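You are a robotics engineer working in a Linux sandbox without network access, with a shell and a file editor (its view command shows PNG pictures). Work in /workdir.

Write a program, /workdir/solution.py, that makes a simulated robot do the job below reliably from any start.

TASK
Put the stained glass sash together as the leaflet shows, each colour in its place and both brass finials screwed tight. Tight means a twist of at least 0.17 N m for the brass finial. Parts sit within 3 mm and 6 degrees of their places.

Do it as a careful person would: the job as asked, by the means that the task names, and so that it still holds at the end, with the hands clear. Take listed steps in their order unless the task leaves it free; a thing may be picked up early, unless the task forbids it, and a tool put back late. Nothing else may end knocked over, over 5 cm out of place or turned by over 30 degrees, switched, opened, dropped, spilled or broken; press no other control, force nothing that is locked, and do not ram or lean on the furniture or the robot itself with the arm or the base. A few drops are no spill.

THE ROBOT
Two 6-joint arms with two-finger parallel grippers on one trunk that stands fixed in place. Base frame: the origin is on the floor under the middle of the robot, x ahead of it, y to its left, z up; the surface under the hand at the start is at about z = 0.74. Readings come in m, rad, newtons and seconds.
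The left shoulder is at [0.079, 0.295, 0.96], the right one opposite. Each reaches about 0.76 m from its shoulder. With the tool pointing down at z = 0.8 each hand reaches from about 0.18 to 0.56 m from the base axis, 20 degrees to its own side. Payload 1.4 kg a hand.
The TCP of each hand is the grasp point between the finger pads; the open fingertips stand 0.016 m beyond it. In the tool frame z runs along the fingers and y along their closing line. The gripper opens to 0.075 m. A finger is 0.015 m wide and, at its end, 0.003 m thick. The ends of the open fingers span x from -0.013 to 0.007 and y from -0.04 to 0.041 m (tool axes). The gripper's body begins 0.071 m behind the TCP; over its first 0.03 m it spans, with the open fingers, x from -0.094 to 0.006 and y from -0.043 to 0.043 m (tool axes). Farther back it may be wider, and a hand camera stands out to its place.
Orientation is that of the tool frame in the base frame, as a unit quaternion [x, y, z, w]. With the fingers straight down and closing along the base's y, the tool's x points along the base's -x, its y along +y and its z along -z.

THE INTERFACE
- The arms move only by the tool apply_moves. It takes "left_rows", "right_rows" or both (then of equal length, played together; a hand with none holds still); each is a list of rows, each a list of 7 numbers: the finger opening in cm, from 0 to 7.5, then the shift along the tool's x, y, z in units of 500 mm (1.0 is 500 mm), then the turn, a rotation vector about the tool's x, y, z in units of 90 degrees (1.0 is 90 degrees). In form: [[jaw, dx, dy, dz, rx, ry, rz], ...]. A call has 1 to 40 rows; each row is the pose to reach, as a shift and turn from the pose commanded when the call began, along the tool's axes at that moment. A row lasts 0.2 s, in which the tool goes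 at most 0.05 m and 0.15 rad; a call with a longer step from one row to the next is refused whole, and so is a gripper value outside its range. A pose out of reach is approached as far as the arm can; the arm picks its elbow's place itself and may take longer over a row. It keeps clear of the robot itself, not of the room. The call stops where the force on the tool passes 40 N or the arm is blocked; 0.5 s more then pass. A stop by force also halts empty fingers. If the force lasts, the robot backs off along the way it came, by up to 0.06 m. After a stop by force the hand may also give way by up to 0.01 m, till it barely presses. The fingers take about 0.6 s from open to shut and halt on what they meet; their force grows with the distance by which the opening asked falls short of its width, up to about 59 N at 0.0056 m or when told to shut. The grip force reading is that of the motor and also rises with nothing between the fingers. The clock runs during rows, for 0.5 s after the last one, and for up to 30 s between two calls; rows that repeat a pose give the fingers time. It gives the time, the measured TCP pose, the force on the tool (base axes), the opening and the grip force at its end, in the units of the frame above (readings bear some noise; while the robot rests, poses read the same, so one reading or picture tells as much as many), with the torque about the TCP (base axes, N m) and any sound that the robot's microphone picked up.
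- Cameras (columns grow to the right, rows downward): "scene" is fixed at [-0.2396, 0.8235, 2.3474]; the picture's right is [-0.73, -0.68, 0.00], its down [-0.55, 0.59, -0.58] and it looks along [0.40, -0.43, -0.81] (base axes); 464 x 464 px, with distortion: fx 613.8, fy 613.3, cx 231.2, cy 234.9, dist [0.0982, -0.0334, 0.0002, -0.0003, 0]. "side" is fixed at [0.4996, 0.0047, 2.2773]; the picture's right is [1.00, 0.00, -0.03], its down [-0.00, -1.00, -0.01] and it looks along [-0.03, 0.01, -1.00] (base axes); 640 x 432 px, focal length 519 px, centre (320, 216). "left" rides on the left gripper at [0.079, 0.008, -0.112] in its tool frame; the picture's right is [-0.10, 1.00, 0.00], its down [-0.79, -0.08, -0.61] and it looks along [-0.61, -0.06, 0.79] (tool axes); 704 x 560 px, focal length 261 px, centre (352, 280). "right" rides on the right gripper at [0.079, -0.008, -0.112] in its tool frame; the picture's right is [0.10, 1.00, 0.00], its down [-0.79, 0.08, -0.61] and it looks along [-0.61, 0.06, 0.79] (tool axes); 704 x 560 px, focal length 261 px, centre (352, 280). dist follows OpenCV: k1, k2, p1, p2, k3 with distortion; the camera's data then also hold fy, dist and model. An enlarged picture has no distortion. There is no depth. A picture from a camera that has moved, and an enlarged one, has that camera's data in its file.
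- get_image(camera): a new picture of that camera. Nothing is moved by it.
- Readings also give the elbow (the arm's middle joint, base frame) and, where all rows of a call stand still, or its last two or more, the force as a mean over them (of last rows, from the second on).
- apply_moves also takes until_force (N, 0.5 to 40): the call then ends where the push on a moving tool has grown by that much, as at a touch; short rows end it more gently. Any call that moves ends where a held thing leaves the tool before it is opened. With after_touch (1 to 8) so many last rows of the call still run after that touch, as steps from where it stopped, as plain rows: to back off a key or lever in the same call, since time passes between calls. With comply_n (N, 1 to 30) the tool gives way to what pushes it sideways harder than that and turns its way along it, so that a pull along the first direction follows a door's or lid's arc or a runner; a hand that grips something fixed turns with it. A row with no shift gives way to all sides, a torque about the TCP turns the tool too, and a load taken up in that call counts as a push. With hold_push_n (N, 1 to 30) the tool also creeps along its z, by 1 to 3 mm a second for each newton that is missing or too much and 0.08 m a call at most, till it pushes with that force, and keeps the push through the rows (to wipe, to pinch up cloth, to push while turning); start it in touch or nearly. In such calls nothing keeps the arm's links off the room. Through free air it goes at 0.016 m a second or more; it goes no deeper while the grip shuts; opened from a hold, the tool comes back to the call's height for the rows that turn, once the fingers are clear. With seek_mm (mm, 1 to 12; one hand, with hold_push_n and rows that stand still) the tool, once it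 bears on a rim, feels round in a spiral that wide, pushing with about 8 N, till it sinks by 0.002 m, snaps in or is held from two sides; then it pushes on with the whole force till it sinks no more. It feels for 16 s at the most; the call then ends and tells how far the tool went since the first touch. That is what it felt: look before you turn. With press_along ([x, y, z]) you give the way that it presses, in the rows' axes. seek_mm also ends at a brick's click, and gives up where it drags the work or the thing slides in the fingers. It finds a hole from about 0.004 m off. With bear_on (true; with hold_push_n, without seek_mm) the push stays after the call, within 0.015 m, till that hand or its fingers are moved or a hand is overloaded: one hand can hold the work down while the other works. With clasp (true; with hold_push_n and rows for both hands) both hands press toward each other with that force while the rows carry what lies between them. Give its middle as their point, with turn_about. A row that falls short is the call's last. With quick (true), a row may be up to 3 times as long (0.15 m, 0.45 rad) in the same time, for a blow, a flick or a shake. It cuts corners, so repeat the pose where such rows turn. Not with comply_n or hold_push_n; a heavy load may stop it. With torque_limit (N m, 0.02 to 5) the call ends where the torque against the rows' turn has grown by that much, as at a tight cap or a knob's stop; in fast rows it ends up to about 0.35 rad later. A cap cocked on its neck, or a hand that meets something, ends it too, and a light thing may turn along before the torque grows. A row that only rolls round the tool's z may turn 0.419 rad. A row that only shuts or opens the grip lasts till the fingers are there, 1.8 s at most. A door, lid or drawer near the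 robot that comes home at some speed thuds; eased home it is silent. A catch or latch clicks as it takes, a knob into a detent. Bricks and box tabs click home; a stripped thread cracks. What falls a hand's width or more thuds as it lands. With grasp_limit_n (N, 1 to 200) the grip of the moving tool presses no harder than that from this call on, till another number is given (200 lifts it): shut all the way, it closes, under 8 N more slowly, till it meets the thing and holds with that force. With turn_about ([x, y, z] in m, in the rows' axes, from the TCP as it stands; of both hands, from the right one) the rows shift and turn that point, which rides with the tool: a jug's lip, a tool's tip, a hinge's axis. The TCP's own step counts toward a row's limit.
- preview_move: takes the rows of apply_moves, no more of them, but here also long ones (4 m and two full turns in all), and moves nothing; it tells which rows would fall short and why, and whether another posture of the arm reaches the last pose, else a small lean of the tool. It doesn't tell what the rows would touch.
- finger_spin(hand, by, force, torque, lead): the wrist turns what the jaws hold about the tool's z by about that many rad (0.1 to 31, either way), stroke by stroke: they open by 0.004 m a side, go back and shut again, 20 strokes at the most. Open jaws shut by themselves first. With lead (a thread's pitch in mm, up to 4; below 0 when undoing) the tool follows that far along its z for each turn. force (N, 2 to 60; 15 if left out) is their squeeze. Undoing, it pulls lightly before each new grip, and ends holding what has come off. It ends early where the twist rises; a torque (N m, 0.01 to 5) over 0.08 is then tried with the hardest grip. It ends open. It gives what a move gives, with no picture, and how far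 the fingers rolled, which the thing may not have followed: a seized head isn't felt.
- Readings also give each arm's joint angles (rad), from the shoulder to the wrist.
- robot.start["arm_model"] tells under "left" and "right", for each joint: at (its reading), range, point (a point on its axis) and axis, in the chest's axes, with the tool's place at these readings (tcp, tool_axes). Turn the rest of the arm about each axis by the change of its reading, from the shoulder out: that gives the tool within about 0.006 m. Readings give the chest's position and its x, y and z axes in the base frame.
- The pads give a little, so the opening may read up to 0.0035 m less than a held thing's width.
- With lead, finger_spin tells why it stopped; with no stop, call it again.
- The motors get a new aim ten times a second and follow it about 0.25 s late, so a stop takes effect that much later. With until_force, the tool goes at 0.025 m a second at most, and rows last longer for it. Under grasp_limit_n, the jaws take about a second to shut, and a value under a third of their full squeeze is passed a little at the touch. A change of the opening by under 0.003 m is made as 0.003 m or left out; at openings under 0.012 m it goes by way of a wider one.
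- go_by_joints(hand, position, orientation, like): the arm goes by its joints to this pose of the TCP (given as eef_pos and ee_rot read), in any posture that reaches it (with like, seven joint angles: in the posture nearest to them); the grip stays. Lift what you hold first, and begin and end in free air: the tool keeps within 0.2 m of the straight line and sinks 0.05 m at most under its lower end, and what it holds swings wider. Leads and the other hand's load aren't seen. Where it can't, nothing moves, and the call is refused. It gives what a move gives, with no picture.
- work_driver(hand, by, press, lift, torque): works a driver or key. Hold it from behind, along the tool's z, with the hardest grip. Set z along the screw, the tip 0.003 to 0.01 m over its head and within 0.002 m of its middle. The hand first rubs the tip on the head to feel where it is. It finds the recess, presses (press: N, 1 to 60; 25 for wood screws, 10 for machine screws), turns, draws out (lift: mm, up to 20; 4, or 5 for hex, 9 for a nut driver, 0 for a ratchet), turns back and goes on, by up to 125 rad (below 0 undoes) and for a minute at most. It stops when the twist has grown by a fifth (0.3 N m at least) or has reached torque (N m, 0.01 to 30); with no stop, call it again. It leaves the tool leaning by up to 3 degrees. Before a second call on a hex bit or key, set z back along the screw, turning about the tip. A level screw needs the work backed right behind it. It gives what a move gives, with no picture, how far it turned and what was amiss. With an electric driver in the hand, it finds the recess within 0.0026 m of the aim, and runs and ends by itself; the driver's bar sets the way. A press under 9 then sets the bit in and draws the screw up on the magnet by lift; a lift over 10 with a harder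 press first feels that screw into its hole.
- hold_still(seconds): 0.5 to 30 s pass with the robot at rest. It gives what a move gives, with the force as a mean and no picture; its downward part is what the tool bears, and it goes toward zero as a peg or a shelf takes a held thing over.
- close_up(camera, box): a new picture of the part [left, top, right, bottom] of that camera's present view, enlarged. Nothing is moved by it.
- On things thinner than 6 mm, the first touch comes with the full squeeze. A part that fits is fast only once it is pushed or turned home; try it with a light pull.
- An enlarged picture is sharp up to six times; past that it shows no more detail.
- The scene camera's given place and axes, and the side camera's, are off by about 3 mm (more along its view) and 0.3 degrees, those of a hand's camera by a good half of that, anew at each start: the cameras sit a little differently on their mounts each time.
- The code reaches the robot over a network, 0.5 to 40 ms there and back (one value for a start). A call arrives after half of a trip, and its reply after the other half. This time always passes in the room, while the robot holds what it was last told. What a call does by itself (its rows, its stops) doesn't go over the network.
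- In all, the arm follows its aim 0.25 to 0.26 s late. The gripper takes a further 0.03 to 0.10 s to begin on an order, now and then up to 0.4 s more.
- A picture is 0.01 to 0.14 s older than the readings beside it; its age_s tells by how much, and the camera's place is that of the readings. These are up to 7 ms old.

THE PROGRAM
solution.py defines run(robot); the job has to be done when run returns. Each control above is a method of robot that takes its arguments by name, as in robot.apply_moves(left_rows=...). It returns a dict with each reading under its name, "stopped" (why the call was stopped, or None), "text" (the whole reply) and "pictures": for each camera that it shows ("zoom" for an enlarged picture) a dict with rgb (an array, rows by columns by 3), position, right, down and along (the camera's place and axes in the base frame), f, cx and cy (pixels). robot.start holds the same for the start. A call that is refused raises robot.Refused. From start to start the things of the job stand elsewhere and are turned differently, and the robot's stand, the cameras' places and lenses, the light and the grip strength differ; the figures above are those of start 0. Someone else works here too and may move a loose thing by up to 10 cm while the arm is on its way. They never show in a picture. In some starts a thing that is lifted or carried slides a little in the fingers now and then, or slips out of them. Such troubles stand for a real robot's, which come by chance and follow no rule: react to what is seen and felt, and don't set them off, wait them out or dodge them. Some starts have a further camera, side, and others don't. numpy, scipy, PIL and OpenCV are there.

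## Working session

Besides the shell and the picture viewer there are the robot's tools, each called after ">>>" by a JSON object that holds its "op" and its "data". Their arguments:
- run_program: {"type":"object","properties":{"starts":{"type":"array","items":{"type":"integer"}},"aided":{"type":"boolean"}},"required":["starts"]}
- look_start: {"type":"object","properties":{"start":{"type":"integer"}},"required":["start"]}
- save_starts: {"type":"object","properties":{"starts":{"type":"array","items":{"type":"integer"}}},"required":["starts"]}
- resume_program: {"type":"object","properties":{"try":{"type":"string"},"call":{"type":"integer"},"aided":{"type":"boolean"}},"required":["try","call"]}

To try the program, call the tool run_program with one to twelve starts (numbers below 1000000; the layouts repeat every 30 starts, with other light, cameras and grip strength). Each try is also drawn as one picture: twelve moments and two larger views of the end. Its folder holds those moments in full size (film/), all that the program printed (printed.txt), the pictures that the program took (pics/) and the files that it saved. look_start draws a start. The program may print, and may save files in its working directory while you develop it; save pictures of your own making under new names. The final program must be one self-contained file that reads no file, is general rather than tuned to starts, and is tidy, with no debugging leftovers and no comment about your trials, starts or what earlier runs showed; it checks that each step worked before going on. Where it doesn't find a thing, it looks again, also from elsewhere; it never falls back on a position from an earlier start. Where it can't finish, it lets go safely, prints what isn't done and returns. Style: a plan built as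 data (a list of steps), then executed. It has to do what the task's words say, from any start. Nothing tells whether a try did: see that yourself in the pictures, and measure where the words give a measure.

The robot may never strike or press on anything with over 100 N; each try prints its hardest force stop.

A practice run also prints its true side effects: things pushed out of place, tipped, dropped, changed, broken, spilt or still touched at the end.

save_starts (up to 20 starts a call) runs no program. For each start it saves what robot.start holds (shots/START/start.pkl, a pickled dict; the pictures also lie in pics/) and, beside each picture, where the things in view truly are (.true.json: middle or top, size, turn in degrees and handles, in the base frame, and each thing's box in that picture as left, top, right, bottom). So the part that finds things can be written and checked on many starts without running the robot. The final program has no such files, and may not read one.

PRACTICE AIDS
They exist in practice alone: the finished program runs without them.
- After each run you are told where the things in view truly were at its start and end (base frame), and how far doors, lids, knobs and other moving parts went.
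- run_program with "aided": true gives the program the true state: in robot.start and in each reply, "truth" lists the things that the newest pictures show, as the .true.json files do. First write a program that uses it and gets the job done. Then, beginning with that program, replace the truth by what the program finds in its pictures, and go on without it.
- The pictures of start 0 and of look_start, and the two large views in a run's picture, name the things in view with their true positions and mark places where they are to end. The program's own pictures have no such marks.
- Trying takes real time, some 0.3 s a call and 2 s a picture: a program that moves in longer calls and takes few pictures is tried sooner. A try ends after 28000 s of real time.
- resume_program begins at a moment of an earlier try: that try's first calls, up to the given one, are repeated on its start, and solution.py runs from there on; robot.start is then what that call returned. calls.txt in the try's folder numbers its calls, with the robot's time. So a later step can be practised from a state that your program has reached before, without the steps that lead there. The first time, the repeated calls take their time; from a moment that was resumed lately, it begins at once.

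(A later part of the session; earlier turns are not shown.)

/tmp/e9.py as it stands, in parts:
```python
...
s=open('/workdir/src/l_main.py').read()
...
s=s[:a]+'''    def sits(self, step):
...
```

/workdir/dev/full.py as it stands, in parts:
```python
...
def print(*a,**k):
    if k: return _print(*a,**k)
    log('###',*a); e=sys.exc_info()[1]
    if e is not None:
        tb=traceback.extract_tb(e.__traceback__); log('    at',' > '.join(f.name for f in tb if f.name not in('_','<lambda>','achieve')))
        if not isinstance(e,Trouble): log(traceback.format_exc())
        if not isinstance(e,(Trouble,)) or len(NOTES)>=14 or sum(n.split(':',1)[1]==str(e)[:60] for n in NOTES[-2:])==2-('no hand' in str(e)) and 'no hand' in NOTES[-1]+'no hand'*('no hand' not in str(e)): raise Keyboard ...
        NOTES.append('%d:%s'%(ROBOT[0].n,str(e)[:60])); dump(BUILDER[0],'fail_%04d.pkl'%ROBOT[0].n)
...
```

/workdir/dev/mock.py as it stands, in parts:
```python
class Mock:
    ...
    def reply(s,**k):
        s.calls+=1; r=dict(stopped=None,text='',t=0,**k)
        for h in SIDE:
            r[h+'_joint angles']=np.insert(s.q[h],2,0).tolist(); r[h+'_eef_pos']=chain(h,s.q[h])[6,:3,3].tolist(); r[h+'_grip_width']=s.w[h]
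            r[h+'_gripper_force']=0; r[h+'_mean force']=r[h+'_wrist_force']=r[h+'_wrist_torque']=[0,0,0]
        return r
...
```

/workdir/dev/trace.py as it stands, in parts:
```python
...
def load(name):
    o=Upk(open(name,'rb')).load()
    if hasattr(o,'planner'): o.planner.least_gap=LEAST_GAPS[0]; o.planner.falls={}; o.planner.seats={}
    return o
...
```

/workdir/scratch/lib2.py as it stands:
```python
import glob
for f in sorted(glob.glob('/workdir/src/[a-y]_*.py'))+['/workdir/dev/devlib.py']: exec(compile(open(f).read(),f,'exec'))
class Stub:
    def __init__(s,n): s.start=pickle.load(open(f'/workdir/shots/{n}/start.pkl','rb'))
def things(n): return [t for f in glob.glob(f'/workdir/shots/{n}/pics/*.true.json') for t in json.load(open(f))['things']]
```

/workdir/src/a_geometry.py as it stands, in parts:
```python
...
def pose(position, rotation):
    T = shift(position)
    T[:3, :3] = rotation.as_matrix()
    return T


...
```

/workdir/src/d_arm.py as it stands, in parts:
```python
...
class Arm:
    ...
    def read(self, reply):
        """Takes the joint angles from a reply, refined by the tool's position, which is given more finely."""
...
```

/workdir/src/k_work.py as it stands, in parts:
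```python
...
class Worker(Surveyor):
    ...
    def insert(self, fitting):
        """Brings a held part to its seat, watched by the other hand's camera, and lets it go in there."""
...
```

```bash
cd /workdir; cat src/i_plan.py
```

```text
# ---------------------------------------------------------------------------------------------------------------------
# The steps of the leaflet. A part's seat lies at x along the frame and z above the table. The other numbers are heights
# over the seat: at 'entry' the part first meets the frame, at 'inside' it can't catch on anything any more, and from
# 'fall' on it may be let go, where the wedge-shaped fingers can't follow it down between the uprights. All in mm.
# A finial's seat is the start of its thread.

Step = namedtuple("Step", "kind x z entry inside fall")
RAIL_SURFACE, THREAD = STILE_TOP + 20, 5.8
STEPS = [
    *[Step("upright", x, 9, 17, 9, 0) for x in (-MORTISE_X, MORTISE_X)],
    *[Step(colour + " pane", x, 26, 137, 129, 48) for colour, x in (("blue", BAY_X), ("red", 0), ("blue", -BAY_X))],
    *[Step("cross bar", x, 86.7, 76.3, 68, 30) for x in (-BAY_X, 0, BAY_X)],
    *[Step(colour + " pane", x, 97.4, 65.6, 58, 0) for colour, x in (("yellow", BAY_X), ("green", 0), ("yellow", -BAY_X))],
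    Step("head rail", 0, STILE_TOP, 32, 3.5, 0),
    *[Step("finial", x, RAIL_SURFACE + THREAD, 6.2, 2.7, 0) for x in (-STUD_X, STUD_X)],
]
SHELVING = Step("any part", 0, 0, 16, 7, 0)


def seat_of(step, height=0.0):
    return shift([step.x * MM, 0, step.z * MM + height])


def twists_of(kind):
    """The turns about the upright axis that leave a part as it is."""
    return turn(Z, np.arange(0, 360, 15 if kind == "finial" else 180) * DEG)


# ---------------------------------------------------------------------------------------------------------------------
# Planning, on tables of poses: which hand takes a part and how, and what has to be moved first to bring it in reach.

Carry = namedtuple("Carry", "body arm grasp goal cost holder", defaults=[None])
Placed = namedtuple("Placed", "shape name")
LEAST_GAPS = np.array([2.5, 2.5, 1, -0.5]) * MM
LEVEL_LOADS, FIXTURES = ("frame", "rack"), ("rack", "block", "leaflet")
ON_ITS_SIDE = shift(38 * MM * Z) @ turn(Z, [0, 0, np.pi, np.pi]) @ turn(Y, 2 * [np.pi / 2, -np.pi / 2]) @ shift(-32 * MM * Z)
SHELVES = {"upright": "block", **{name + " pane": "rack" for name in GLASS}}


def on_its_side(part, T):
    return SHELVES.get(part.kind) == "rack" and abs(T[2, 0]) > 0.9


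def ways_to_raise(part, T):
    """The grasps for a fallen part and its stances in a slot. A pane can be pinched off the table only by its long edges,
    and so comes to stand on a short one; from there it can be turned by a corner."""
    if part.kind == "upright":
        return GRASPS["lying upright"], twists_of(part.kind)
    return (GRASPS["pane's corner"], twists_of(part.kind)) if on_its_side(part, T) else (GRASPS["lying pane"], ON_ITS_SIDE)


def slides(body, grasp):
    """Whether a load is slid over the table, as the grasp couldn't hold it level."""
    return body.kind in LEVEL_LOADS and grasp.widths < 0.025


def arrives(move, site):
    return np.allclose(move.goal[:3, 3], site[:3, 3])


def ways_to_lay(kind, T):
    """The rests in which a part may be set down. A cross bar on its side can be turned far enough to fall flat."""
    rest = rest_of(kind, T)
    if kind == "cross bar" and abs(rest[2, 2]) < 0.5:
        return [turn(X, 15 * DEG * rest[2, 1]), rest]
    return [rest]


def lift_of(body):
    return 0.024 if isinstance(body.carrier, Body) else 0.008


def riders(standing, body):
    """A body and what it carries, as far as the plan hasn't taken that off."""
    return [b for b, T in standing.items() if b is body or isinstance(b, Body) and b.rides_on(body)
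            and np.allclose(inverse(standing[body]) @ T, inverse(body.pose()) @ b.pose(), atol=0.01)]


def moved(standing, body, T):
    """The poses after a body has been put at T, along with what it carries."""
    return {**standing, **{b: T @ inverse(standing[body]) @ standing[b] for b in riders(standing, body)}}


def without(standing, *bodies):
    gone = [b for body in bodies for b in riders(standing, body)]
    return {b: T for b, T in standing.items() if b not in gone}


def swept(body, start, goal):
    """The room that a body needs to slide from one pose to another."""
    return {Placed(body.shape, (body, k)): T for k, T in enumerate(between(start, goal, 5))}


def elbow_room(body, T):
    """The room that a hand needs round a small part."""
    return {Placed(SHAPES["rack"], (body, k)): shift([*T[:2, 3], TABLE_Z]) @ turn(Z, k * np.pi / 2) for k in (0, 1)}


def is_near(body, standing, others, distance):
    return gaps(apply(standing[body], body.shape.skin)[None], 0, others)[0] < distance


def built_before(step):
    """The frame and the parts that are in it when a step begins, in the frame's axes."""
    return {Placed(SHAPES["frame"], None): np.eye(4), **{Placed(SHAPES[s.kind], s): seat_of(s) for s in STEPS[:STEPS.index(step)]}}


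def lowest_heights(step, grasps, opening):
    """For each grasp (in the seat's axes), how near to the seat the hand can bring the part; infinite if not near enough."""
    heights = np.r_[np.arange(0, step.fall + 1, 2), np.linspace(step.fall + 8, step.entry + 20, 3)] * MM
    built, hand = built_before(step), hand_balls(opening)
    free = np.ones(len(grasps), bool)
    lowest = np.full(len(grasps), np.inf)
    for height in heights[::-1]:
        free[free] = gaps(apply(seat_of(step, height) @ grasps[free], hand[:, :3]), hand[:, 3], built) > 1.5 * MM
        lowest[free & (height <= step.fall * MM)] = height
    return lowest


def stroke_angles(arm, seat):
    """The longest clockwise run of angles, 200 degrees at the most, at which a hand can hold a finial on its stud."""
    angles = np.arange(360, -360, -5) * DEG
    q = arm.solve(seat @ shift([[-THREAD * MM * Z], [0.03 * Z]]) @ turn(Z, angles) @ FINIAL_GRASP)
    able = np.flatnonzero(np.isfinite(posture_costs(q)).all(axis=0))
    run = max(np.split(able, np.flatnonzero(np.diff(able) > 1) + 1), key=len)
    spare = max(0, len(run) - 41) // 2
    return angles[run[spare:len(run) - spare]]


class Planner:
    """Its variety is raised after a failure, so that other ways get their turn; its least gap is lowered where it finds no way."""

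    def __init__(self, scene, frame):
        self.scene, self.frame, self.falls, self.seats, self.site = scene, frame, {}, {}, np.eye(4)
        self.random, self.variety, self.least_gap = np.random.default_rng(0), 0.0, LEAST_GAPS[0]

    def reach_costs(self, arm, T, grasps, standing, lift, costs, enough):
        """Adds to each grasp's cost that of taking or leaving a body at T, and of lifting it from there. The cheapest grasps are
        checked till enough of them are found free; the cost of all others is infinite."""
        tools, checked = T @ grasps.poses, np.full(len(costs), np.inf)
        able = np.flatnonzero(np.isfinite(costs) & (tools[:, 2, 2] < -0.3))
        out = way_out(tools[able])
        q = arm.solve(shift(np.array([0 * out, 0.02 * out, 0.045 * out, 0 * out + lift * Z])) @ tools[able])
        costs = costs[able] + posture_costs(q).max(axis=0)
        order = np.argsort(costs)[:np.isfinite(costs).sum()]
        for k in np.split(order, range(enough, len(order), 30)):
            for postures in (q[:1], q[1:]):
                if len(k):
                    openings = np.tile(grasps.openings[able[k]], len(postures))
                    gap = hand_gaps(arm, postures[:, k].reshape(-1, 6), openings, standing, 2 * MM).reshape(-1, len(k)).min(axis=0)
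                    costs[k] += 150 * np.maximum(0, 6 * MM - gap)
                    k = k[gap > self.least_gap]
            checked[able[k]] = costs[k]
            if np.isfinite(checked).sum() >= enough:
                break
        return checked

    def taking_costs(self, arm, body, grasps, standing, costs, enough):
        costs = costs + self.random.uniform(0, self.variety, len(costs))
        return self.reach_costs(arm, standing[body], grasps, standing, lift_of(body), costs, enough)

    def seat_costs(self, arm, step, site):
        """The cost of each twist and grasp of the part for setting it into the frame at that site."""
        grasps = GRASPS[step.kind]
        poses, square = twists_of(step.kind)[:, None] @ grasps.poses, ~grasps.rough
        if step not in self.falls:
            self.falls[step] = np.full(poses.shape[:2], np.inf)
            falls = lowest_heights(step, poses[:, square].reshape(-1, 4, 4), grasps.widths[square].max() + 4 * MM)
            self.falls[step][:, square] = falls.reshape(len(poses), -1)
        if not np.array_equal(site, self.site):
            self.site, self.seats = site, {}
        if (arm, step) not in self.seats:
            liking = {"head rail": 15 * np.abs(grasps.points[:, 0]), "upright": 8 * grasps.points[:, 2], "finial": grasps.poses[:, 2, 2] + 1}
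            costs = grasps.costs + liking.get(step.kind, 0) + 80 * self.falls[step]
            able = np.isfinite(costs)
            heights = np.array([self.falls[step][able], np.full(able.sum(), (step.entry + 22) * MM)])
            q = arm.solve(site @ shift(heights[..., None] * Z) @ seat_of(step) @ poses[able], margin=1.3)
            costs[able] += posture_costs(q).max(axis=0) + 0.1 * np.nan_to_num(np.abs(q[0, :, 4] - np.pi / 2))
            self.seats[arm, step] = costs
        return self.seats[arm, step]

    def fitting(self, step, part, standing):
        """The best way to take a part and set it into the frame, or None."""
        site, grasps, twists, ways = standing[self.frame], GRASPS[part.kind], twists_of(part.kind), []
        for arm in self.scene.arms:
            costs = self.seat_costs(arm, step, site)
            least = costs.min(axis=0)
            costs = costs + self.taking_costs(arm, part, grasps, standing, least, 4) - np.where(np.isfinite(least), least, 0)
            twist, k = np.unravel_index(np.argsort(costs, axis=None)[:min(16, np.isfinite(costs).sum())], costs.shape)
            if len(k):
                q = arm.solve(site @ seat_of(step, step.entry * MM) @ twists[twist] @ grasps.poses[k], margin=0)
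                free = hand_gaps(arm, q, grasps.widths[k], without(standing, part)) > 0
                ways += [Carry(part, arm, chosen(grasps, j), seat_of(step) @ twists[i], costs[i, j], self.frame)
                         for i, j in zip(twist[free], k[free])]
        return min(ways, key=lambda way: way.cost, default=None)

    def level_path(self, arm, body, grasp, standing, goal):
        """Poses along which a heavy body can be carried level to the goal, or None."""
        start, others = standing[body], without(standing, body)
        load, step, share = load_points(self.scene, body), as_twist(inverse(start) @ goal), np.linspace(0, 1, 25)
        leads = (1, 2, 0.5) if abs(step[5]) > 0.3 else (1,)
        for height, lead in itertools.product((0.001,) if slides(body, grasp) else (0.008, 0.045, 0.07, 0.1), leads):
            poses = shift(height * Z) @ start @ shift(np.outer(share, step[:3])) @ turn(Z, share ** lead * step[5])
            q = arm.solve(poses @ grasp.poses)
            if np.isnan(q).any() or np.abs(np.diff(q, axis=0)).max() > 0.5:
                continue
            room = np.minimum(gaps(apply(poses, load), 0, others), hand_gaps(arm, q, grasp.widths, others, 0.02))
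            if np.all(room > np.minimum(0.012, np.minimum(room[0] + 0.03 * share, room[-1] + 0.03 * share[::-1]) - 3 * MM)):
                return poses
        return None

    def carrying(self, body, standing, goals, worth=lambda goal: 0, grasps=None, enough=1):
        """The best way to carry a body to one of the first few goals that will do; worth(goal) is the cost of leaving it there."""
        grasps, takes, found = grasps or GRASPS[body.kind], [], []
        for arm in self.scene.arms:
            costs = self.taking_costs(arm, body, grasps, standing, grasps.costs, 40)
            able = np.flatnonzero(np.isfinite(costs))
            if len(able) and len(goals):
                q = arm.solve(goals[:, None] @ grasps.poses[able[::1 + len(able) * len(goals) // 8000]])
                takes.append((arm, costs, np.isfinite(posture_costs(q)).any(axis=1)))
        for k in np.flatnonzero(np.any([reach for _, _, reach in takes] or [[False]], axis=0))[:50]:
            after, ways = moved(standing, body, goals[k]), []
            for arm, costs, reach in takes:
                total = self.reach_costs(arm, goals[k], grasps, after, 0.02, costs, 6) if reach[k] else []
                ways += [Carry(body, arm, chosen(grasps, j), goals[k], total[j]) for j in np.flatnonzero(np.isfinite(total))]
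            further = worth(goals[k]) if ways else np.inf
            for way in sorted(ways, key=lambda way: way.cost)[:8] if np.isfinite(further) else []:
                if body.kind not in LEVEL_LOADS or self.level_path(way.arm, body, way.grasp, standing, way.goal) is not None:
                    found.append(way._replace(cost=way.cost + further))
                    break
            if len(found) >= enough:
                break
        return min(found, key=lambda way: way.cost, default=None)

    def free_places(self, body, rest, worlds):
        """Poses on the table that keep clear of everything in each of these worlds; the handier ones first."""
        spots = grid(np.arange(0.24, 0.62, 0.02), np.arange(-0.56, 0.57, 0.02), [TABLE_Z])
        goals = (shift(spots) @ turn(Z, self.random.uniform(0, 2 * np.pi, (4, len(spots))))).reshape(-1, 4, 4) @ rest
        points = apply(goals, body.shape.skin[::1 + len(body.shape.skin) // 30])
        goals[:, 2, 3] += TABLE_Z - points[..., 2].min(axis=1)
        points[..., 2] = TABLE_Z + 4 * MM
        room = np.min([gaps(points, 0.02, without(world, body)) + 0.02 for world in worlds], axis=0)
        reach = np.min([np.abs(np.linalg.norm(goals[:, :2, 3] - arm_base(hand)[:2], axis=1) - 0.37) for hand in SIDE], axis=0)
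        costs = 4 * reach - 20 * room + np.abs(goals[:, 1, 3]) + self.random.uniform(0, 0.4, len(goals))
        usable = np.flatnonzero((room > 0.022) & (self.scene.inside_table(points).min(axis=1) > 0.03))
        return goals[usable[np.argsort(costs[usable])]]

    def errand(self, step, part, now, later, reserved):
        """A move, to be made now, that brings a part nearer to being fitted when the table looks as it will later."""
        def fitted_from(goal):
            way = self.fitting(step, part, {**later, part: goal})
            return way.cost if way else np.inf

        def taken_from(goal):
            return min(self.taking_costs(arm, part, grasps, {**now, part: goal}, square_costs, 2).min() for arm in fitters)

        grasps = GRASPS[part.kind]
        square_costs = np.where(grasps.rough, np.inf, grasps.costs)
        fitters = [arm for arm in self.scene.arms if np.isfinite(self.seat_costs(arm, step, later[self.frame])).any()]
        for worlds, worth in (([now, {**later, **reserved}], fitted_from), ([now], taken_from)):
            for rest in ways_to_lay(part.kind, now[part]):
                goals = self.free_places(part, rest, worlds)
                near = [np.linalg.norm(goals[:, :2, 3] - arm_base(arm.hand)[:2], axis=1) < 0.53 for arm in fitters]
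                move = self.carrying(part, now, goals[np.any(near, axis=0)], lambda goal: worth(at_rest(part.kind, goal)), enough=3)
                if move:
                    return move
        return None

    def shelving(self, step, part, standing):
        """The best way to stand a fallen part in a free slot from which it can be fitted, or first turned; or None."""
        (grasps, stances), ways = ways_to_raise(part, standing[part]), []
        slots = [(holder, slot) for holder in self.scene.all(SHELVES[part.kind]) for _, slot in CONTENTS[holder.kind]
                 if gaps(apply(standing[holder] @ slot, [[0, 0, 0.03]])[None], 0, without(standing, part))[0] > 0]
        for arm in self.scene.arms:
            costs = self.taking_costs(arm, part, grasps, standing, grasps.costs, 60)
            for (holder, slot), stance in itertools.product(slots, stances) if np.isfinite(costs).any() else []:
                after = {**standing, part: standing[holder] @ slot @ stance}
                total = self.reach_costs(arm, after[part], grasps, after, 0.04, costs, 1)
                if np.isfinite(total).any():
                    ways.append((Carry(part, arm, chosen(grasps, total.argmin()), slot @ stance, total.min(), holder), after))
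        return next((way for way, after in sorted(ways, key=lambda pair: pair[0].cost)
                     if self.fitting(step, part, after) or on_its_side(part, after[part]) and self.shelving(step, part, after)), None)

    def raising(self, step, part, now):
        """A move for a pane or an upright that has fallen: it is stood in a slot, or first laid where that can be done."""
        def shelved_from(goal):
            way = self.shelving(step, part, {**now, part: goal})
            return way.cost if way else np.inf

        goals = self.free_places(part, rest_of(part.kind, now[part]), [now])
        return self.shelving(step, part, now) or self.carrying(part, now, goals, shelved_from, ways_to_raise(part, goals[0])[0])

    def station(self, rack, jobs, standing):
        """The nearest place for a rack from which its panes can be fitted with ease, or else the first few of them."""
        nearer, aside, yaw = grid(np.arange(0, 0.22, 0.01), np.arange(-0.09, 0.091, 0.015), (-0.25, 0, 0.25)).T
        order = np.argsort(np.hypot(nearer, 1.3 * aside) + 0.1 * np.abs(yaw))
        goals = (shift(np.column_stack([-nearer, aside, 0 * yaw])) @ standing[rack] @ turn(Z, yaw))[order]
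        points, start, others = apply(goals, rack.shape.skin[::4]), apply(standing[rack], rack.shape.skin[::4]), without(standing, rack)
        on_the_way = np.min([gaps(start + share * (points - start), 0, others) for share in (0.25, 0.5, 0.75)], axis=0)
        goals = goals[(gaps(points, 0, others) > 0.015) & (on_the_way > 0.012) & (self.scene.inside_table(points).min(axis=1) > 0.02)]
        easy = []
        for step, pane in jobs:
            able = {arm: np.isfinite(self.seat_costs(arm, step, standing[self.frame])).any(axis=0) for arm in self.scene.arms}
            easy.append(np.any([(posture_costs(arm.solve(goals[:, None] @ pane.relative() @ GRASPS[pane.kind].poses[k][::1 + k.sum() // 20]))
                                 < 0.1).any(axis=1) for arm, k in able.items()], axis=0))
        for count in range(len(jobs), 0, -1):
            for goal in goals[np.all(easy[:count], axis=0)][:60:2]:
                if all(self.fitting(step, pane, moved(standing, rack, goal)) for step, pane in jobs[:count]):
                    return goal
        return None

    def sliding(self, rack, standing, goals):
        """A way to slide a rack to one of the goals; where its cleats are out of reach, to draw it nearer by the top of a pane."""
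        hooks, T = GRASPS["hooked pane"], standing[rack]
        hooks = chosen(hooks, gaps(apply(T, hooks.points)[:, None], 0, standing) < 0)
        nearer = T @ shift(np.outer((0.07, 0.055, 0.04), -np.sign(T[0, 1]) * Y))
        nearer = nearer[gaps(apply(nearer, rack.shape.skin), 0, without(standing, rack)) > 0.01]
        far = goals[0, 0, 3] < T[0, 3] - 0.04
        return self.carrying(rack, standing, goals) or far and self.carrying(rack, standing, nearer, grasps=hooks)

    def jobs(self, steps, standing):
        """Gives each step its part: of a kind, the farther left a part stands, the farther left its seat."""
        parts = {}
        for kind in {step.kind for step in steps}:
            loose = sorted((body for body in self.scene.all(kind) if body.carrier is not self.frame), key=lambda b: standing[b][1, 3])
            parts.update(zip(sorted((step for step in steps if step.kind == kind), key=lambda step: step.x), loose))
        return [(step, parts[step]) for step in steps]

    def heavy_move(self, body, goal, now):
        """A way to bring a rack or the frame to its goal, or part of the way where no one grasp will do."""
        def clear(goals):
            return goals[gaps(apply(goals, body.shape.skin), 0, without(now, body)) > 8 * MM]

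        if not len(clear(goal[None])):
            return None
        if body is not self.frame:
            return self.sliding(body, now, goal[None])
        goals = goal @ twists_of("frame")[:1 + (len(riders(now, body)) == 1)]
        way = min(map(as_twist, inverse(now[body]) @ goals), key=lambda twist: abs(twist[5]))
        stages = now[body] @ [as_pose(way * np.repeat(shares, 3)) for shares in grid((0.7, 0.5, 0.3), (0.5, 0, 1))]
        return self.carrying(body, now, goals, enough=2) or np.linalg.norm(way[:3]) > 0.15 and self.carrying(body, now, clear(stages))

    def empty_blocks(self, standing):
        return [block for block in self.scene.all("block") if len(riders(standing, block)) == 1]

    def targets(self, site, jobs, now):
        """Where the frame and the racks have to go, as far as they aren't there, and the room to be kept free for that."""
        targets, reserved, bare = {}, {}, without(now, *[part for _, part in jobs if not part.carrier])
        if not np.allclose(site, now[self.frame]):
            targets[self.frame] = reserved[Placed(self.frame.shape, (self.frame, None))] = site
            way = self.heavy_move(self.frame, site, bare)
            if way and (slides(self.frame, way.grasp) or not arrives(way, site)):
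                reserved.update(swept(self.frame, now[self.frame], way.goal))
        bare = moved(bare, self.frame, site)
        for rack in self.scene.all("rack"):
            panes = [(step, pane) for step, pane in jobs if pane.carrier is rack and not on_its_side(pane, now[pane])]
            if all(self.fitting(step, pane, without(bare, *self.scene.all("block"))) for step, pane in panes):
                continue
            goal = self.station(rack, panes, bare)
            if self.empty_blocks(now) and (goal is None or not self.heavy_move(rack, goal, bare)):
                goal = self.station(rack, panes, without(bare, *self.empty_blocks(now)))
            if goal is not None:
                targets[rack] = goal
                reserved.update(swept(rack, now[rack], goal))
        return targets, reserved

    def next_move(self, site, jobs, now, targets, reserved, given_up):
        """The light things are moved first, while the middle of the table is free. One that can't be is given up
        till its neighbours have made room."""
        later = now
        for body, goal in targets.items():
            later = moved(later, body, goal)
        for block in self.empty_blocks(now):
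            if is_near(block, now, reserved, 0.012):
                return self.carrying(block, now, self.free_places(block, np.eye(4), [now, {**later, **reserved}]))
        for step, part in jobs:
            loose = part not in given_up and (not part.carrier or on_its_side(part, now[part]))
            if loose and (is_near(part, now, reserved, 0.014) or not self.fitting(step, part, later)):
                move = self.raising(step, part, now) if part.kind in SHELVES else self.errand(step, part, now, later, reserved)
                if not move:
                    given_up.add(part)
                    reserved.update(elbow_room(part, now[part]))
                return move or self.next_move(site, jobs, now, targets, reserved, given_up)
            later = {**later, part: site @ seat_of(step)}
        return next(filter(None, (self.heavy_move(body, goal, now) for body, goal in reversed(targets.items()))), None)

    def preparation(self, site, jobs, now):
        """The moves that make room and bring the parts in reach and the frame to the site, and the table after them."""
        (targets, reserved), moves, given_up = self.targets(site, jobs, now), [], set()
        while len(moves) < 16 and (move := self.next_move(site, jobs, now, targets, reserved, given_up)):
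            moves.append(move)
            goal = now[move.holder] @ move.goal if move.holder else at_rest(move.body.kind, move.goal)
            now = moved(now, move.body, site if arrives(move, site) and move.body is self.frame else goal)
            if move.body is self.frame and not arrives(move, site):
                targets, reserved = self.targets(site, jobs, now)
            elif move.body.kind != "rack" or not move.grasp.rough:
                targets.pop(move.body, None)
                reserved = {key: T for key, T in reserved.items() if key.name[0] is not move.body}
            given_up = {part for _, part in jobs if sum(other.body is part for other in moves) > 2}
        return moves, now

    def rehearse(self, site, jobs, now):
        """The moves to be made now for a site, and how many steps stay in doubt even if more is moved when their turn comes."""
        (moves, now), doubtful = self.preparation(site, jobs, now), 0
        if not np.allclose(site, now[self.frame]):
            return moves, len(jobs)
        for number, (step, part) in enumerate(jobs):
            if not self.fitting(step, part, now):
                now = self.preparation(site, jobs[number:], now)[1] if number else now
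                doubtful += 0.01 if self.fitting(step, part, now) else 1
            now = {**now, part: site @ seat_of(step)}
        return moves, doubtful

    def sites(self, standing):
        """Places for the frame, the most promising first."""
        x, y, yaw = grid(np.arange(0.33, 0.455, 0.01), np.arange(-0.1, 0.101, 0.0125), np.arange(70, 111, 10) * DEG).T
        sites = shift(np.column_stack([x, y, 0 * x + TABLE_Z])) @ turn(Z, yaw)
        points = apply(sites, self.frame.shape.skin[self.frame.shape.skin[:, 2] < 0.01][::2])
        costs = 12 * np.abs(x - 0.37) + 6 * np.abs(y) + 1.5 * np.abs(yaw - np.pi / 2)
        costs[self.scene.inside_table(points).min(axis=1) < 0.02] = np.inf
        for body, T in without(standing, self.frame).items():
            if body.carrier is None:
                room = gaps(points, 0.02, {body: T}) + 0.02
                costs += np.where(room < 0.012, np.inf, 30 * (0.05 - room)) if body.kind in FIXTURES else 0.4 * (room < 0.012) + 0.3 * (room < 0.035)
        tried = np.zeros((0, 3))
        for k in np.argsort(costs)[:np.isfinite(costs).sum()]:
            if np.all(np.linalg.norm((tried - [x[k], y[k], yaw[k]]) * [1, 1, 0.12], axis=1) > 0.024):
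                tried = np.vstack([tried, [x[k], y[k], yaw[k]]])
                yield sites[k]

    def serves(self, site, steps):
        """Whether the seats of these steps are in reach with the frame at that site, and the finials can be turned there."""
        arms = self.scene.arms
        return (all(any(len(stroke_angles(arm, site @ seat_of(step))) > 15 for arm in arms) for step in STEPS[-2:])
                and all(any(np.isfinite(self.seat_costs(arm, step, site)).any() for arm in arms) for step in steps))

    def best_preparation(self, steps, earlier_site):
        """A site for the frame, and the moves that make things ready for these steps there. The frame stays if it can."""
        now, plans, errors = self.scene.poses(), [], shift([[0, 0, 0], [0.005, 0.005, 0], [0.005, -0.005, 0]])
        sites = itertools.chain((site for site in (now[self.frame], earlier_site) if self.serves(site, steps)),
                                (site for site in self.sites(now) if all(self.serves(T, steps) for T in errors @ site)))
        for site in itertools.islice(sites, 8):
            moves, doubtful = self.rehearse(site, self.jobs(steps, now), now)
            plans.append((doubtful, site, moves))
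            if doubtful < 1:
                break
        if not plans:
            raise Trouble("there is no room for the frame")
        return min(plans, key=lambda plan: plan[0])[1:]
```

```bash
cd /workdir; cp -r src bak_src_0830; cat dev/trace.py dev/full.py dev/build.sh scratch/lg.sh scratch/sub.py; ls runs | tail -30; df -h . | tail -1
```

```text
import io,traceback,functools
LOG=open('log.txt','w') if 'Stub' not in globals() else sys.stdout
SAVE_OVERLAYS=False
class Counted:
    def __init__(s,robot,n=0): s.__dict__.update(robot=robot,n=n,start=robot.start,Refused=robot.Refused,t=0,last=None)
    def __getattr__(s,name):
        f=getattr(s.robot,name)
        def call(**k):
            s.n+=1; w=time.time(); r=f(**k); s.t=r.get('t',s.t); s.last=r; a=STATS.setdefault(name,[0,0,0]); a[0]+=1; a[1]+=round(time.time()-w,2); a[2]+=len(k.get('left_rows') or k.get('right_rows') or [])
            txt=r.get('text','')
            extra=[l for l in txt.split('\n') if not l.startswith(('t:','left_','right_','chest ')) and l.strip() and 'joints allow' not in l] if name not in ('get_image','close_up') else []
            if extra: log('   !',name,' | '.join(extra)[:400])
            return r
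        return call
STATS={}; ROBOT=[None]; T0=time.time()
def log(*a): print('[%d %.0fs w%.0f]'%(ROBOT[0].n,ROBOT[0].t,time.time()-T0),*a,file=LOG,flush=True)
class Pk(pickle.Pickler):
    def persistent_id(s,o):
        if o is ROBOT[0]: return 'robot'
        if isinstance(o,np.ndarray) and o.dtype==np.uint8 and o.ndim==3: return ('png',cv2.imencode('.jpg',o,[cv2.IMWRITE_JPEG_QUALITY,97])[1].tobytes())
        if isinstance(o,Shape): return 'shape:'+next(k for k,v in SHAPES.items() if v is o)
        if isinstance(o,type) and globals().get(o.__name__) is o: return 'class:'+o.__name__
class Upk(pickle.Unpickler):
    def persistent_load(s,p): return cv2.imdecode(np.frombuffer(p[1],np.uint8),1) if p[0]=='png' else ROBOT[0] if p=='robot' else SHAPES[p[6:]] if p[:6]=='shape:' else globals()[p[6:]]
def dump(obj,name):
    try: Pk(open(name,'wb')).dump(obj)
    except Exception as e: log('dump failed',repr(e))
def load(name):
    o=Upk(open(name,'rb')).load()
    if hasattr(o,'planner'): o.planner.least_gap=LEAST_GAPS[0]; o.planner.falls={}; o.planner.seats={}
    return o
def wrap(cls,name):
    def deco(f):
        old=getattr(cls,name); setattr(cls,name,lambda s,*a,**k: f(old,s,*a,**k)); return f
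    return deco
FITS=[]; _fit=fit
def fit(scene,views,bodies,**k):
    r=_fit(scene,views,bodies,**k); FITS.append((views,r)); return r
def in_seat(fitting): return tw(inverse(fitting.seat())@fitting.part.pose()@inverse(fitting.twist))
@wrap(Hands,'locate')
def _(old,s,bodies,arms,*a,**k):
    FITS.clear(); before=[b.pose() for b in bodies]; rel=[b.relative() for b in bodies]; ok=False
    saved=s.scene.save()
    try: r=old(s,bodies,arms,*a,**k); ok=True; return r
    finally:
        log('  look' if ok else '  LOST',''.join(a.hand[0] for a in arms),'; '.join('%s %s d%s'%(b,'/'.join('%.2f'%r.get(b,-1) for _,r in FITS),tw(inverse(T)@b.relative()).round(1)) for b,T in zip(bodies,rel)))
        if FITS and (SAVE_OVERLAYS or not ok):
            for i,v in enumerate(FITS[0][0]): overlay(s.scene,v,'o%04d_%d.jpg'%(ROBOT[0].n,i))
        if FITS and (SAVE_OVERLAYS or not ok): dump((s.scene,saved,bodies,FITS[0][0]),'loc_%04d.pkl'%ROBOT[0].n)
@wrap(Worker,'take')
def _(old,s,way):
    log('take',way.body,way.arm,'grasp',tw(way.grasp.poses).round(0),'rough' if way.grasp.rough else '','at',way.body.centre().round(3)*100); old(s,way); log('  width %.1f force %.0f'%(way.arm.width*1000,way.arm.reply[way.arm.hand+'_gripper_force']))
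@wrap(Worker,'settle')
def _(old,s,arm,target,point=FINGERTIP,*a,**k):
    n=ROBOT[0].n; m=arm.miss(target,point); old(s,arm,target,point,*a,**k); log('  settle',ROBOT[0].n-n,m*1000,'->',arm.miss(target,point)*1000,tw(target@inverse(arm.pose()))[3:])
def traced(name):
    @wrap(Worker,name)
    def _(old,s,fitting,*a,**k):
        saved={n:getattr(Arm,n) for n in ('steer','press','glide')}; tr=[]
        for n,f in saved.items(): setattr(Arm,n,lambda a_,*b,f=f,n=n,**c: (f(a_,*b,**c),tr.append(('' if n=='steer' else n[0].upper())+'(%.1f %.1f %.1f)'%tuple(in_seat(fitting)[:3])))[0])
        r=None
        try: r=old(s,fitting,*a,**k); return r
        finally:
            for n,f in saved.items(): setattr(Arm,n,f)
            log('  '+name,r,' '.join(tr),in_seat(fitting)[3:].round(1))
traced('enter'); traced('lower')
def wrench(arm): return 'F',np.round(arm.reply[arm.hand+'_wrist_force'],1),'T',np.round(arm.reply[arm.hand+'_wrist_torque'],2)
@wrap(Worker,'twist')
def _(old,s,arm,tools,grip,*a):
    r=old(s,arm,tools,grip,*a); log('  twist',grip,r,'h %.1f'%((tools[0][2,3]-s.frame.pose()[2,3])/MM-183-20),'off',tw(inverse(tools[0])@arm.pose())[[0,1,2,5]].round(1)); return r
@wrap(Surveyor,'prove')
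def _(old,s,t,v,T,fallen):
    FITS.clear(); r=old(s,t,v,T,fallen); b=t.group[0]
    if FITS and (r or fallen): log('  prove',b,r,(T[:2,3]*100).round(0),' '.join('/'.join('%.0f'%(100*f[1].get(x,0)) for x in t.group) for f in FITS),*([b.centre()*1000,b.pose()[2,:3]] if r and fallen else []))
    if FITS and fallen: overlay(s.scene,FITS[-1][0][1],'p%04d.jpg'%ROBOT[0].n)
    FITS.clear(); return r
@wrap(Surveyor,'overview')
def _(old,s,arm):
    r=old(s,arm); log(' overview',arm,'%.2f'%np.median(list(FITS[-1][1].values()) or [0]),[str(g[0]) for g in s.missing]); overlay(s.scene,r[0],'v%04d.jpg'%ROBOT[0].n); FITS.clear(); return r
def xy(T): return '(%.0f,%.0f,%.0f)'%(T[0,3]*100,T[1,3]*100,np.degrees(np.arctan2(T[1,1],T[0,1]))-90)
def moves_text(moves): return ' '.join(f"{m.body.kind[:3]}{m.arm.hand[0].upper()}{'~'*int(m.grasp.rough)}{'!'*int(m.body.kind=='frame' and m.grasp.widths<.025)}" for m in moves)
@wrap(Planner,'rehearse')
def _(old,s,site,*a):
    t=time.process_time(); r=old(s,site,*a); log('site',xy(site),'bad',r[1],'%.0fs'%(time.process_time()-t),moves_text(r[0])); return r
@wrap(Worker,'carry')
def _(old,s,way): log('CARRY',way.body,'to',xy(way.goal)); old(s,way); log('  down at',xy(way.body.pose()))

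RESUME=None; UPTO=99
_print=print; NOTES=[]
def print(*a,**k):
    if k: return _print(*a,**k)
    log('###',*a); e=sys.exc_info()[1]
    if e is not None:
        tb=traceback.extract_tb(e.__traceback__); log('    at',' > '.join(f.name for f in tb if f.name not in('_','<lambda>','achieve')))
        if not isinstance(e,Trouble): log(traceback.format_exc())
        if not isinstance(e,(Trouble,)) or len(NOTES)>=14 or sum(n.split(':',1)[1]==str(e)[:60] for n in NOTES[-2:])==2-('no hand' in str(e)) and 'no hand' in NOTES[-1]+'no hand'*('no hand' not in str(e)): raise KeyboardInterrupt
        NOTES.append('%d:%s'%(ROBOT[0].n,str(e)[:60])); dump(BUILDER[0],'fail_%04d.pkl'%ROBOT[0].n)
BUILDER=[None]
def run(robot):
    ROBOT[0]=robot=Counted(robot)
    if RESUME: W=load(RESUME); robot.n=int(RESUME[-8:-4])
    else: W=Builder(robot); W.done=0
    BUILDER[0]=W
    try:
        while W.done<min(UPTO,len(PLAN)):
            dump(W,'state_%04d.pkl'%robot.n); log('TASK',W.done,PLAN[W.done].words)
            if not W.achieve(PLAN[W.done]): W.give_up(); break
            W.done+=1
        dump(W,'state_%04d.pkl'%robot.n)
    except (Exception,KeyboardInterrupt) as e: log(traceback.format_exc()); NOTES.append(repr(e.__context__ or e)[:80])
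    log('END',W.done,STATS,'cpu',time.process_time()); _print('done',W.done,'of',len(PLAN),'troubles',len(NOTES),NOTES[-1:])
#!/bin/sh
# usage: build.sh [extra files]  -> solution.py
cd /workdir; if [ $# -eq 0 ]; then cat src/[a-z]_*.py > solution.py; else cat src/[a-z]_*.py dev/devlib.py "$@" > solution.py; fi; python -m py_compile solution.py
#!/bin/sh
# usage: lg.sh run [from] [to]
grep -v -e '^  File' -e '^    [a-zA-Z~^]' -e '^     ' -e 'joints allow a turn.*]$' /workdir/runs/$1*/log.txt | cut -c1-${W:-230} | awk -F'[][ ]' -v a=${2:-0} -v b=${3:-99999} '{n=($2+0>0)?$2+0:n} n>=a && n<=b'
def sub(f,a,b,c=1):
    f='/workdir/'+(f if '.' in f else 'src/%s.py'%f); s=open(f).read(); assert a in s,(f,a); open(f,'w').write(s.replace(a,b) if c==0 else s.replace(a,b,c))
026_start155
026_start157
026_start159
026_start162
026_start164
026_start166
026_start167
026_start168
026_start169
026_start172
027_start169
028_start169
029_start152
029_start155
029_start164
029_start166
029_start169
029_start172
030_start135
030_start169
030_start172
030_start183
030_start190
030_start191
030_start194
030_start197
030_start200
030_start205
030_start207
030_start209
/dev/vda        252G  8.7G   73G  11% /
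```

```bash
cd /workdir; grep -n '###' runs/030_start207/log.txt | cut -c1-200; W=260 sh scratch/lg.sh 030_start207 670 730 | head -60
```

```text
321:[785 1369s w2642] ### Couldn't put on the finial at 136 mm yet: the finial doesn't go in.
344:[868 1514s w3030] ### Couldn't put on the finial at 136 mm yet: the frame isn't where it was.
380:[993 1703s w3473] ### Couldn't put on the finial at 136 mm yet: the finial doesn't go in.
383:[1003 1725s w3517] ### Couldn't put on the finial at 136 mm yet: the finial isn't where it was.
433:[1127 1952s w3894] ### Couldn't tighten the finial at 136 mm yet: the finial isn't where it was.
[670 1205s w2254]   look rl finial 0.42 d[-0.   0.  -0.  -0.   0.  -0.1]; frame 0.59 d[ 0.4  0.4  0.   0.  -0.  -0.1]
[671 1207s w2256]   settle 1 [-2.06 -1.5  -0.31] -> [-0.79 -0.38 -0.07] [ 0.02  0.01 -0.03]
[673 1211s w2265]    ! apply_moves stopped in row 8 (right hand): the torque grew by the amount asked; the commanded pose is now the measured one
[674 1212s w2266]   twist 45 True h -0.2 off [ 0.4 -0.2 -0.5  6.7]
[675 1214s w2268] TASK 16 put on the finial at 136 mm
[675 1214s w2268] take finial left hand grasp [ -10.   -0.   11. -160.    0.  -83.]  at [56.  39.8 75.2]
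[679 1225s w2277]   look l finial 0.39/0.39/0.38/0.39 d[ 0.  -0.2 -0.4 -0.5 -0.   0. ]
[681 1227s w2279]   look l finial 0.49 d[ 0.  -0.  -0.1 -0.1 -0.   0. ]
[685 1231s w2282]   settle 3 [-3.33 -0.15 -3.46] -> [-1.02 -0.01  0.04] [ 0.01  0.22 -0.07]
[686 1232s w2283]   width 23.3 force 54
[691 1242s w2305]   look lr finial 0.33 d[ 1.1 -0.1 -0.6  0.2 -2.6 -0. ]; frame 0.55 d[ 0.7  0.1 -0.   0.  -0.   0.2]
[695 1251s w2324]   settle 4 [ -0.55   0.5  -10.73] -> [-1.81  4.02 -5.69] [ 2.2  -0.27 -0.85]
[697 1251s w2328]   look lr finial 0.27/0.27/0.27/0.27/0.09/0.25 d[ 0.2  0.   0.2  0.1 -1.4 -0. ]; frame 0.47/0.46/0.49/0.47/0.47/0.51 d[ 0.5  0.5 -0.  -0.   0.   0.1]
[701 1262s w2352]   settle 4 [ -2.97   4.85 -10.21] -> [-5.05  3.36 -7.18] [ 2.04  0.89 -0.77]
[703 1266s w2359]   enter False (-5.4 -3.1 18.5) (-5.1 -3.0 17.5) (-3.0 -7.0 17.4) (-3.4 -5.0 16.4) (-3.3 -5.1 16.4) (-3.3 -5.2 16.3) [-1.   2.1  0.7]
[706 1267s w2367]   look lr finial 0.26/0.26/0.26/0.26/0.08/0.24 d[ 0.1  0.  -0.   0.1 -0.2  0. ]; frame 0.58/0.58/0.58/0.58/0.58/0.60 d[ 0.2  2.   0.  -0.  -0.   0.2]
[710 1278s w2393]   settle 4 [-8.18  3.33 -6.6 ] -> [-3.71  3.33 -6.24] [ 2.25  0.98 -0.62]
[714 1284s w2409]   enter False (-3.4 -4.8 15.7) (-3.9 -3.6 15.7) (-3.1 -4.2 15.4) (-3.3 -3.7 15.4) (-2.0 -8.6 16.6) (0.2 -2.5 13.7) (-0.2 -1.3 13.5) (-0.6 -5.8 12.6) [-1.3  1.   0.9]
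[717 1285s w2418]   look lr finial 0.28/0.29/0.28/0.28/0.11/0.09 d[ 0.   0.  -0.  -0.  -0.2  0. ]; frame 0.33/0.48/0.59/0.49/0.51/0.63 d[-0.   0.9  0.  -0.   0.   0.1]
[721 1295s w2441]   settle 4 [-11.96   1.53  -2.47] -> [-1.11  1.49 -3.88] [ 1.13  0.3  -0.35]
[725 1299s w2450]   enter False (-0.9 -5.8 12.6) (-0.9 -4.0 12.7) (-0.8 -1.2 13.1) (-0.8 -1.1 13.1) (-0.8 -1.0 13.0) (-0.8 -0.8 12.9) P(-0.5 -1.9 12.4) P(-0.2 -3.4 11.7) [-0.3  0.9  0.6]
[728 1300s w2457]   look lr finial 0.30/0.27/0.07/0.29/0.07/0.09 d[-0.1 -0.   0.4 -0.1 -0.  -0. ]; frame 0.35/0.39/0.60/0.12/0.47/0.49 d[ 0.3  1.9 -0.  -0.  -0.   0.1]
```

```bash
cd /workdir; W=220 sh scratch/lg.sh 030_start207 1095 1150 | head -50; ls runs/030_start207 | tr '\n' ' ' | cut -c1-1500; ls runs/030_start207/pics | tail -3
```

```text
[1095 1880s w3759]   settle 1 [ 1.02 -5.71  3.69] -> [ 0.58 -0.86  0.15] [-0.19  0.18 -0.1 ]
[1098 1890s w3782]   twist 25 False h 4.7 off [   0.8    2.4    1.8 -160.7]
[1101 1893s w3786]   look lr finial 0.44 d[ 0.   0.  -0.5  0.1  0.  -0. ]; frame 0.73 d[ 0.  -0.5  0.  -0.  -0.  -0.1]
[1102 1895s w3788]   settle 1 [ 0.03 -4.63  3.25] -> [ 0.62 -0.22  0.33] [-0.08  0.02 -0.18]
[1105 1906s w3814]   twist 25 False h 4.2 off [   0.9    1.5   -0.7 -160.2]
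[1108 1910s w3819]   look lr finial 0.45 d[ 0.  -0.  -0.5 -0.   0.  -0. ]; frame 0.72 d[-0.1 -0.   0.  -0.  -0.  -0. ]
[1111 1916s w3822]   settle 3 [-0.48 -3.79  1.7 ] -> [ 0.22 -0.06 -1.52] [-0.2   0.34  0.54]
[1114 1926s w3844]   twist 25 False h 3.7 off [   1.     1.6   -0.8 -160.3]
[1117 1929s w3848]   look lr finial 0.44 d[ 0.   0.  -0.5  0.1 -0.   0. ]; frame 0.74 d[ 0.1 -0.   0.   0.  -0.  -0. ]
[1121 1934s w3852]   settle 4 [ 0.21 -3.73  0.5 ] -> [-3.29 -8.51  2.91] [-2.58  0.83 -0.78]
[1124 1948s w3882]   twist 25 False h 3.2 off [  10.1    5.3    3.2 -160.1]
[1127 1952s w3894]   LOST lr finial 0.01/0.01/0.01/0.02 d[0. 0. 0. 0. 0. 0.]; frame 0.02/0.01/0.01/0.04 d[-0.  0.  0.  0.  0.  0.]
[1127 1952s w3894] ### Couldn't tighten the finial at 136 mm yet: the finial isn't where it was.
[1127 1952s w3894]     at tighten > screw > locate
[1133 1962s w3918]   look lr frame 0.65 d[-0.2  1.1 -0.   0.   0.  -0. ]
[1137 1968s w3924]   look lr finial 0.50 d[-0.1  0.2 -0.8  0.3 -0.1 -0.1]
[1142 1979s w3933]   look lr finial 0.50 d[-0.  -0.2  0.1 -0.4  0.   0. ]; frame 0.71 d[ 0.1  0.3 -0.   0.   0.  -0.1]
[1147 1985s w3937]   settle 4 [ 0.86 -0.57 -0.  ] -> [ 0.99 -0.45  1.05] [ 0.07 -0.25  0.09]
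[1150 1995s w3957]   twist 25 False h 2.5 off [   1.1    0.5    2.1 -160.5]
calls.txt fail_0785.pkl fail_0868.pkl fail_0993.pkl fail_1003.pkl fail_1127.pkl film film.png loc_0868.pkl loc_1003.pkl loc_1007.pkl loc_1127.pkl log.txt o0868_0.jpg o0868_1.jpg o1003_0.jpg o1007_0.jpg o1007_1.jpg o1127_0.jpg o1127_1.jpg p1010.jpg pics printed.txt solution.py state_0000.pkl state_0030.pkl state_0095.pkl state_0133.pkl state_0164.pkl state_0193.pkl state_0240.pkl state_0272.pkl state_0304.pkl state_0330.pkl state_0361.pkl state_0394.pkl state_0434.pkl state_0472.pkl state_0508.pkl state_0543.pkl state_0675.pkl state_1071.pkl state_1241.pkl state_1244.pkl v0003.jpg v0015.jpg v0019.jpg v0022.jpg v0024.jpg v0026.jpg v0028.jpg v0030.jpg v1009.jpg 
993_zoom.png
994_zoom.json
994_zoom.png
```

```bash
cd /workdir; cat scratch/lib3.py; sed -n '693,697p' runs/030_start207/calls.txt | cut -c1-400; cat > scratch/t1.py <<'E'
import sys; sys.path.insert(0,'scratch')
exec(open('scratch/lib3.py').read())
for n in ('0785','0993','1127'):
    W=load('runs/030_start207/fail_%s.pkl'%n)
    for a in W.arms: print(n,a,a.q.round(3),'aim',(a.aim-a.q).round(3),a.pose()[:3,3].round(3), a.reply[a.hand+'_wrist_force'])
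    print(W.frame.pose()[:3,3], W.arms[0].lags.round(4))
E
OMP_NUM_THREADS=1 python scratch/t1.py 2>&1 | tail -20
```

```text
exec(open('/workdir/scratch/lib2.py').read()); os.makedirs('/tmp/mock',exist_ok=True); os.chdir('/tmp/mock')
exec(compile(open('/workdir/dev/trace.py').read(),'trace','exec'))
class Dummy: n=0;t=0
ROBOT[0]=Dummy()
693 1247.8 s apply_moves
694 1249.6 s apply_moves
695 1251.3 s apply_moves
696 1251.3 s close_up
697 1251.3 s close_up
Traceback (most recent call last):
  File "/workdir/scratch/t1.py", line 4, in <module>
    W=load('runs/030_start207/fail_%s.pkl'%n)
  File "trace", line 29, in load
FileNotFoundError: [Errno 2] No such file or directory: 'runs/030_start207/fail_0785.pkl'
```

```bash
cd /workdir; cat scratch/mo.py; ls runs/030_start207/pics | grep -E '^(69[0-9]|70[0-9]|72[0-9]|112[0-9])_' | grep png | tr '\n' ' '
```

```text
import sys,cv2,numpy as np
# usage: mo.py out cols scale files...
out,cols,sc=sys.argv[1],int(sys.argv[2]),float(sys.argv[3])
ims=[]
for f in sys.argv[4:]:
    rot=f.endswith(':r'); f=f[:-2] if rot else f
    im=cv2.imread(f)
    if rot: im=im[::-1,::-1].copy()
    im=cv2.resize(im,None,fx=sc,fy=sc,interpolation=cv2.INTER_AREA if sc<1 else cv2.INTER_CUBIC)
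    cv2.putText(im,f.split('/')[-1][:-4],(3,14),0,0.5,(0,255,255),1); ims.append(im)
H=max(i.shape[0] for i in ims);W=max(i.shape[1] for i in ims)
ims=[cv2.copyMakeBorder(i,0,H-i.shape[0],0,W-i.shape[1],0) for i in ims]
while len(ims)%cols: ims.append(ims[0]*0)
cv2.imwrite(out,np.vstack([np.hstack(ims[i:i+cols]) for i in range(0,len(ims),cols)]))
697_zoom.png 698_zoom.png 705_zoom.png 706_zoom.png 721_zoom.png 722_zoom.png 
```

```bash
cd /workdir; sed -i "s#load('runs#load('/workdir/runs#" scratch/t1.py; OMP_NUM_THREADS=1 python scratch/t1.py 2>&1 | tail -20; P=runs/030_start207; python scratch/mo.py /tmp/m.png 3 0.6 $P/pics/697_zoom.png $P/pics/698_zoom.png $P/pics/721_zoom.png $P/pics/722_zoom.png $P/o1127_0.jpg $P/o1127_1.jpg
```

```text
0785 left hand [-0.    0.2   2.09  1.08  0.7   1.18] aim [ 0.   -0.    0.02 -0.    0.12 -0.01] [0.32 0.15 0.95] [4.2, -2.2, 5.3]
0785 right hand [1.48 0.32 1.52 0.9  2.57 1.73] aim [ 0.    0.   -0.01  0.01  0.01  0.01] [0.24 0.13 1.01] [0.4, -0.1, 1.1]
[0.31 0.   0.74] [[-0.   -0.   -0.   -0.01 -0.   -0.01]
 [ 0.02  0.02  0.04  0.02  0.11  0.  ]]
0993 left hand [-0.01  0.25  2.03  1.12  0.72  1.17] aim [ 0.01  0.01  0.03  0.02  0.13 -0.01] [0.32 0.15 0.95] [0.9, -2.6, 4.9]
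0993 right hand [1.49 0.32 1.51 0.92 2.58 1.74] aim [ 0.    0.01  0.   -0.01  0.01  0.01] [0.23 0.12 1.02] [-0.6, 0.0, 0.1]
[0.32 0.01 0.74] [[ 0.   -0.01  0.   -0.02  0.   -0.01]
 [ 0.02  0.02  0.04  0.02  0.14  0.  ]]
1127 left hand [0.4  0.09 1.85 1.19 1.64 1.54] aim [ 0.   -0.02  0.01  0.01  0.03  0.02] [0.32 0.16 0.94] [-0.5, -0.8, 2.6]
1127 right hand [ 0.4  -0.21  2.35 -0.2   0.68  0.67] aim [-0.01 -0.01  0.    0.   -0.01 -0.  ] [ 0.32 -0.03  1.04] [0.9, 0.1, -0.3]
[0.32 0.01 0.74] [[ 0.   -0.01 -0.01  0.01 -0.02 -0.  ]
 [ 0.01  0.    0.01  0.01  0.11  0.02]]
```

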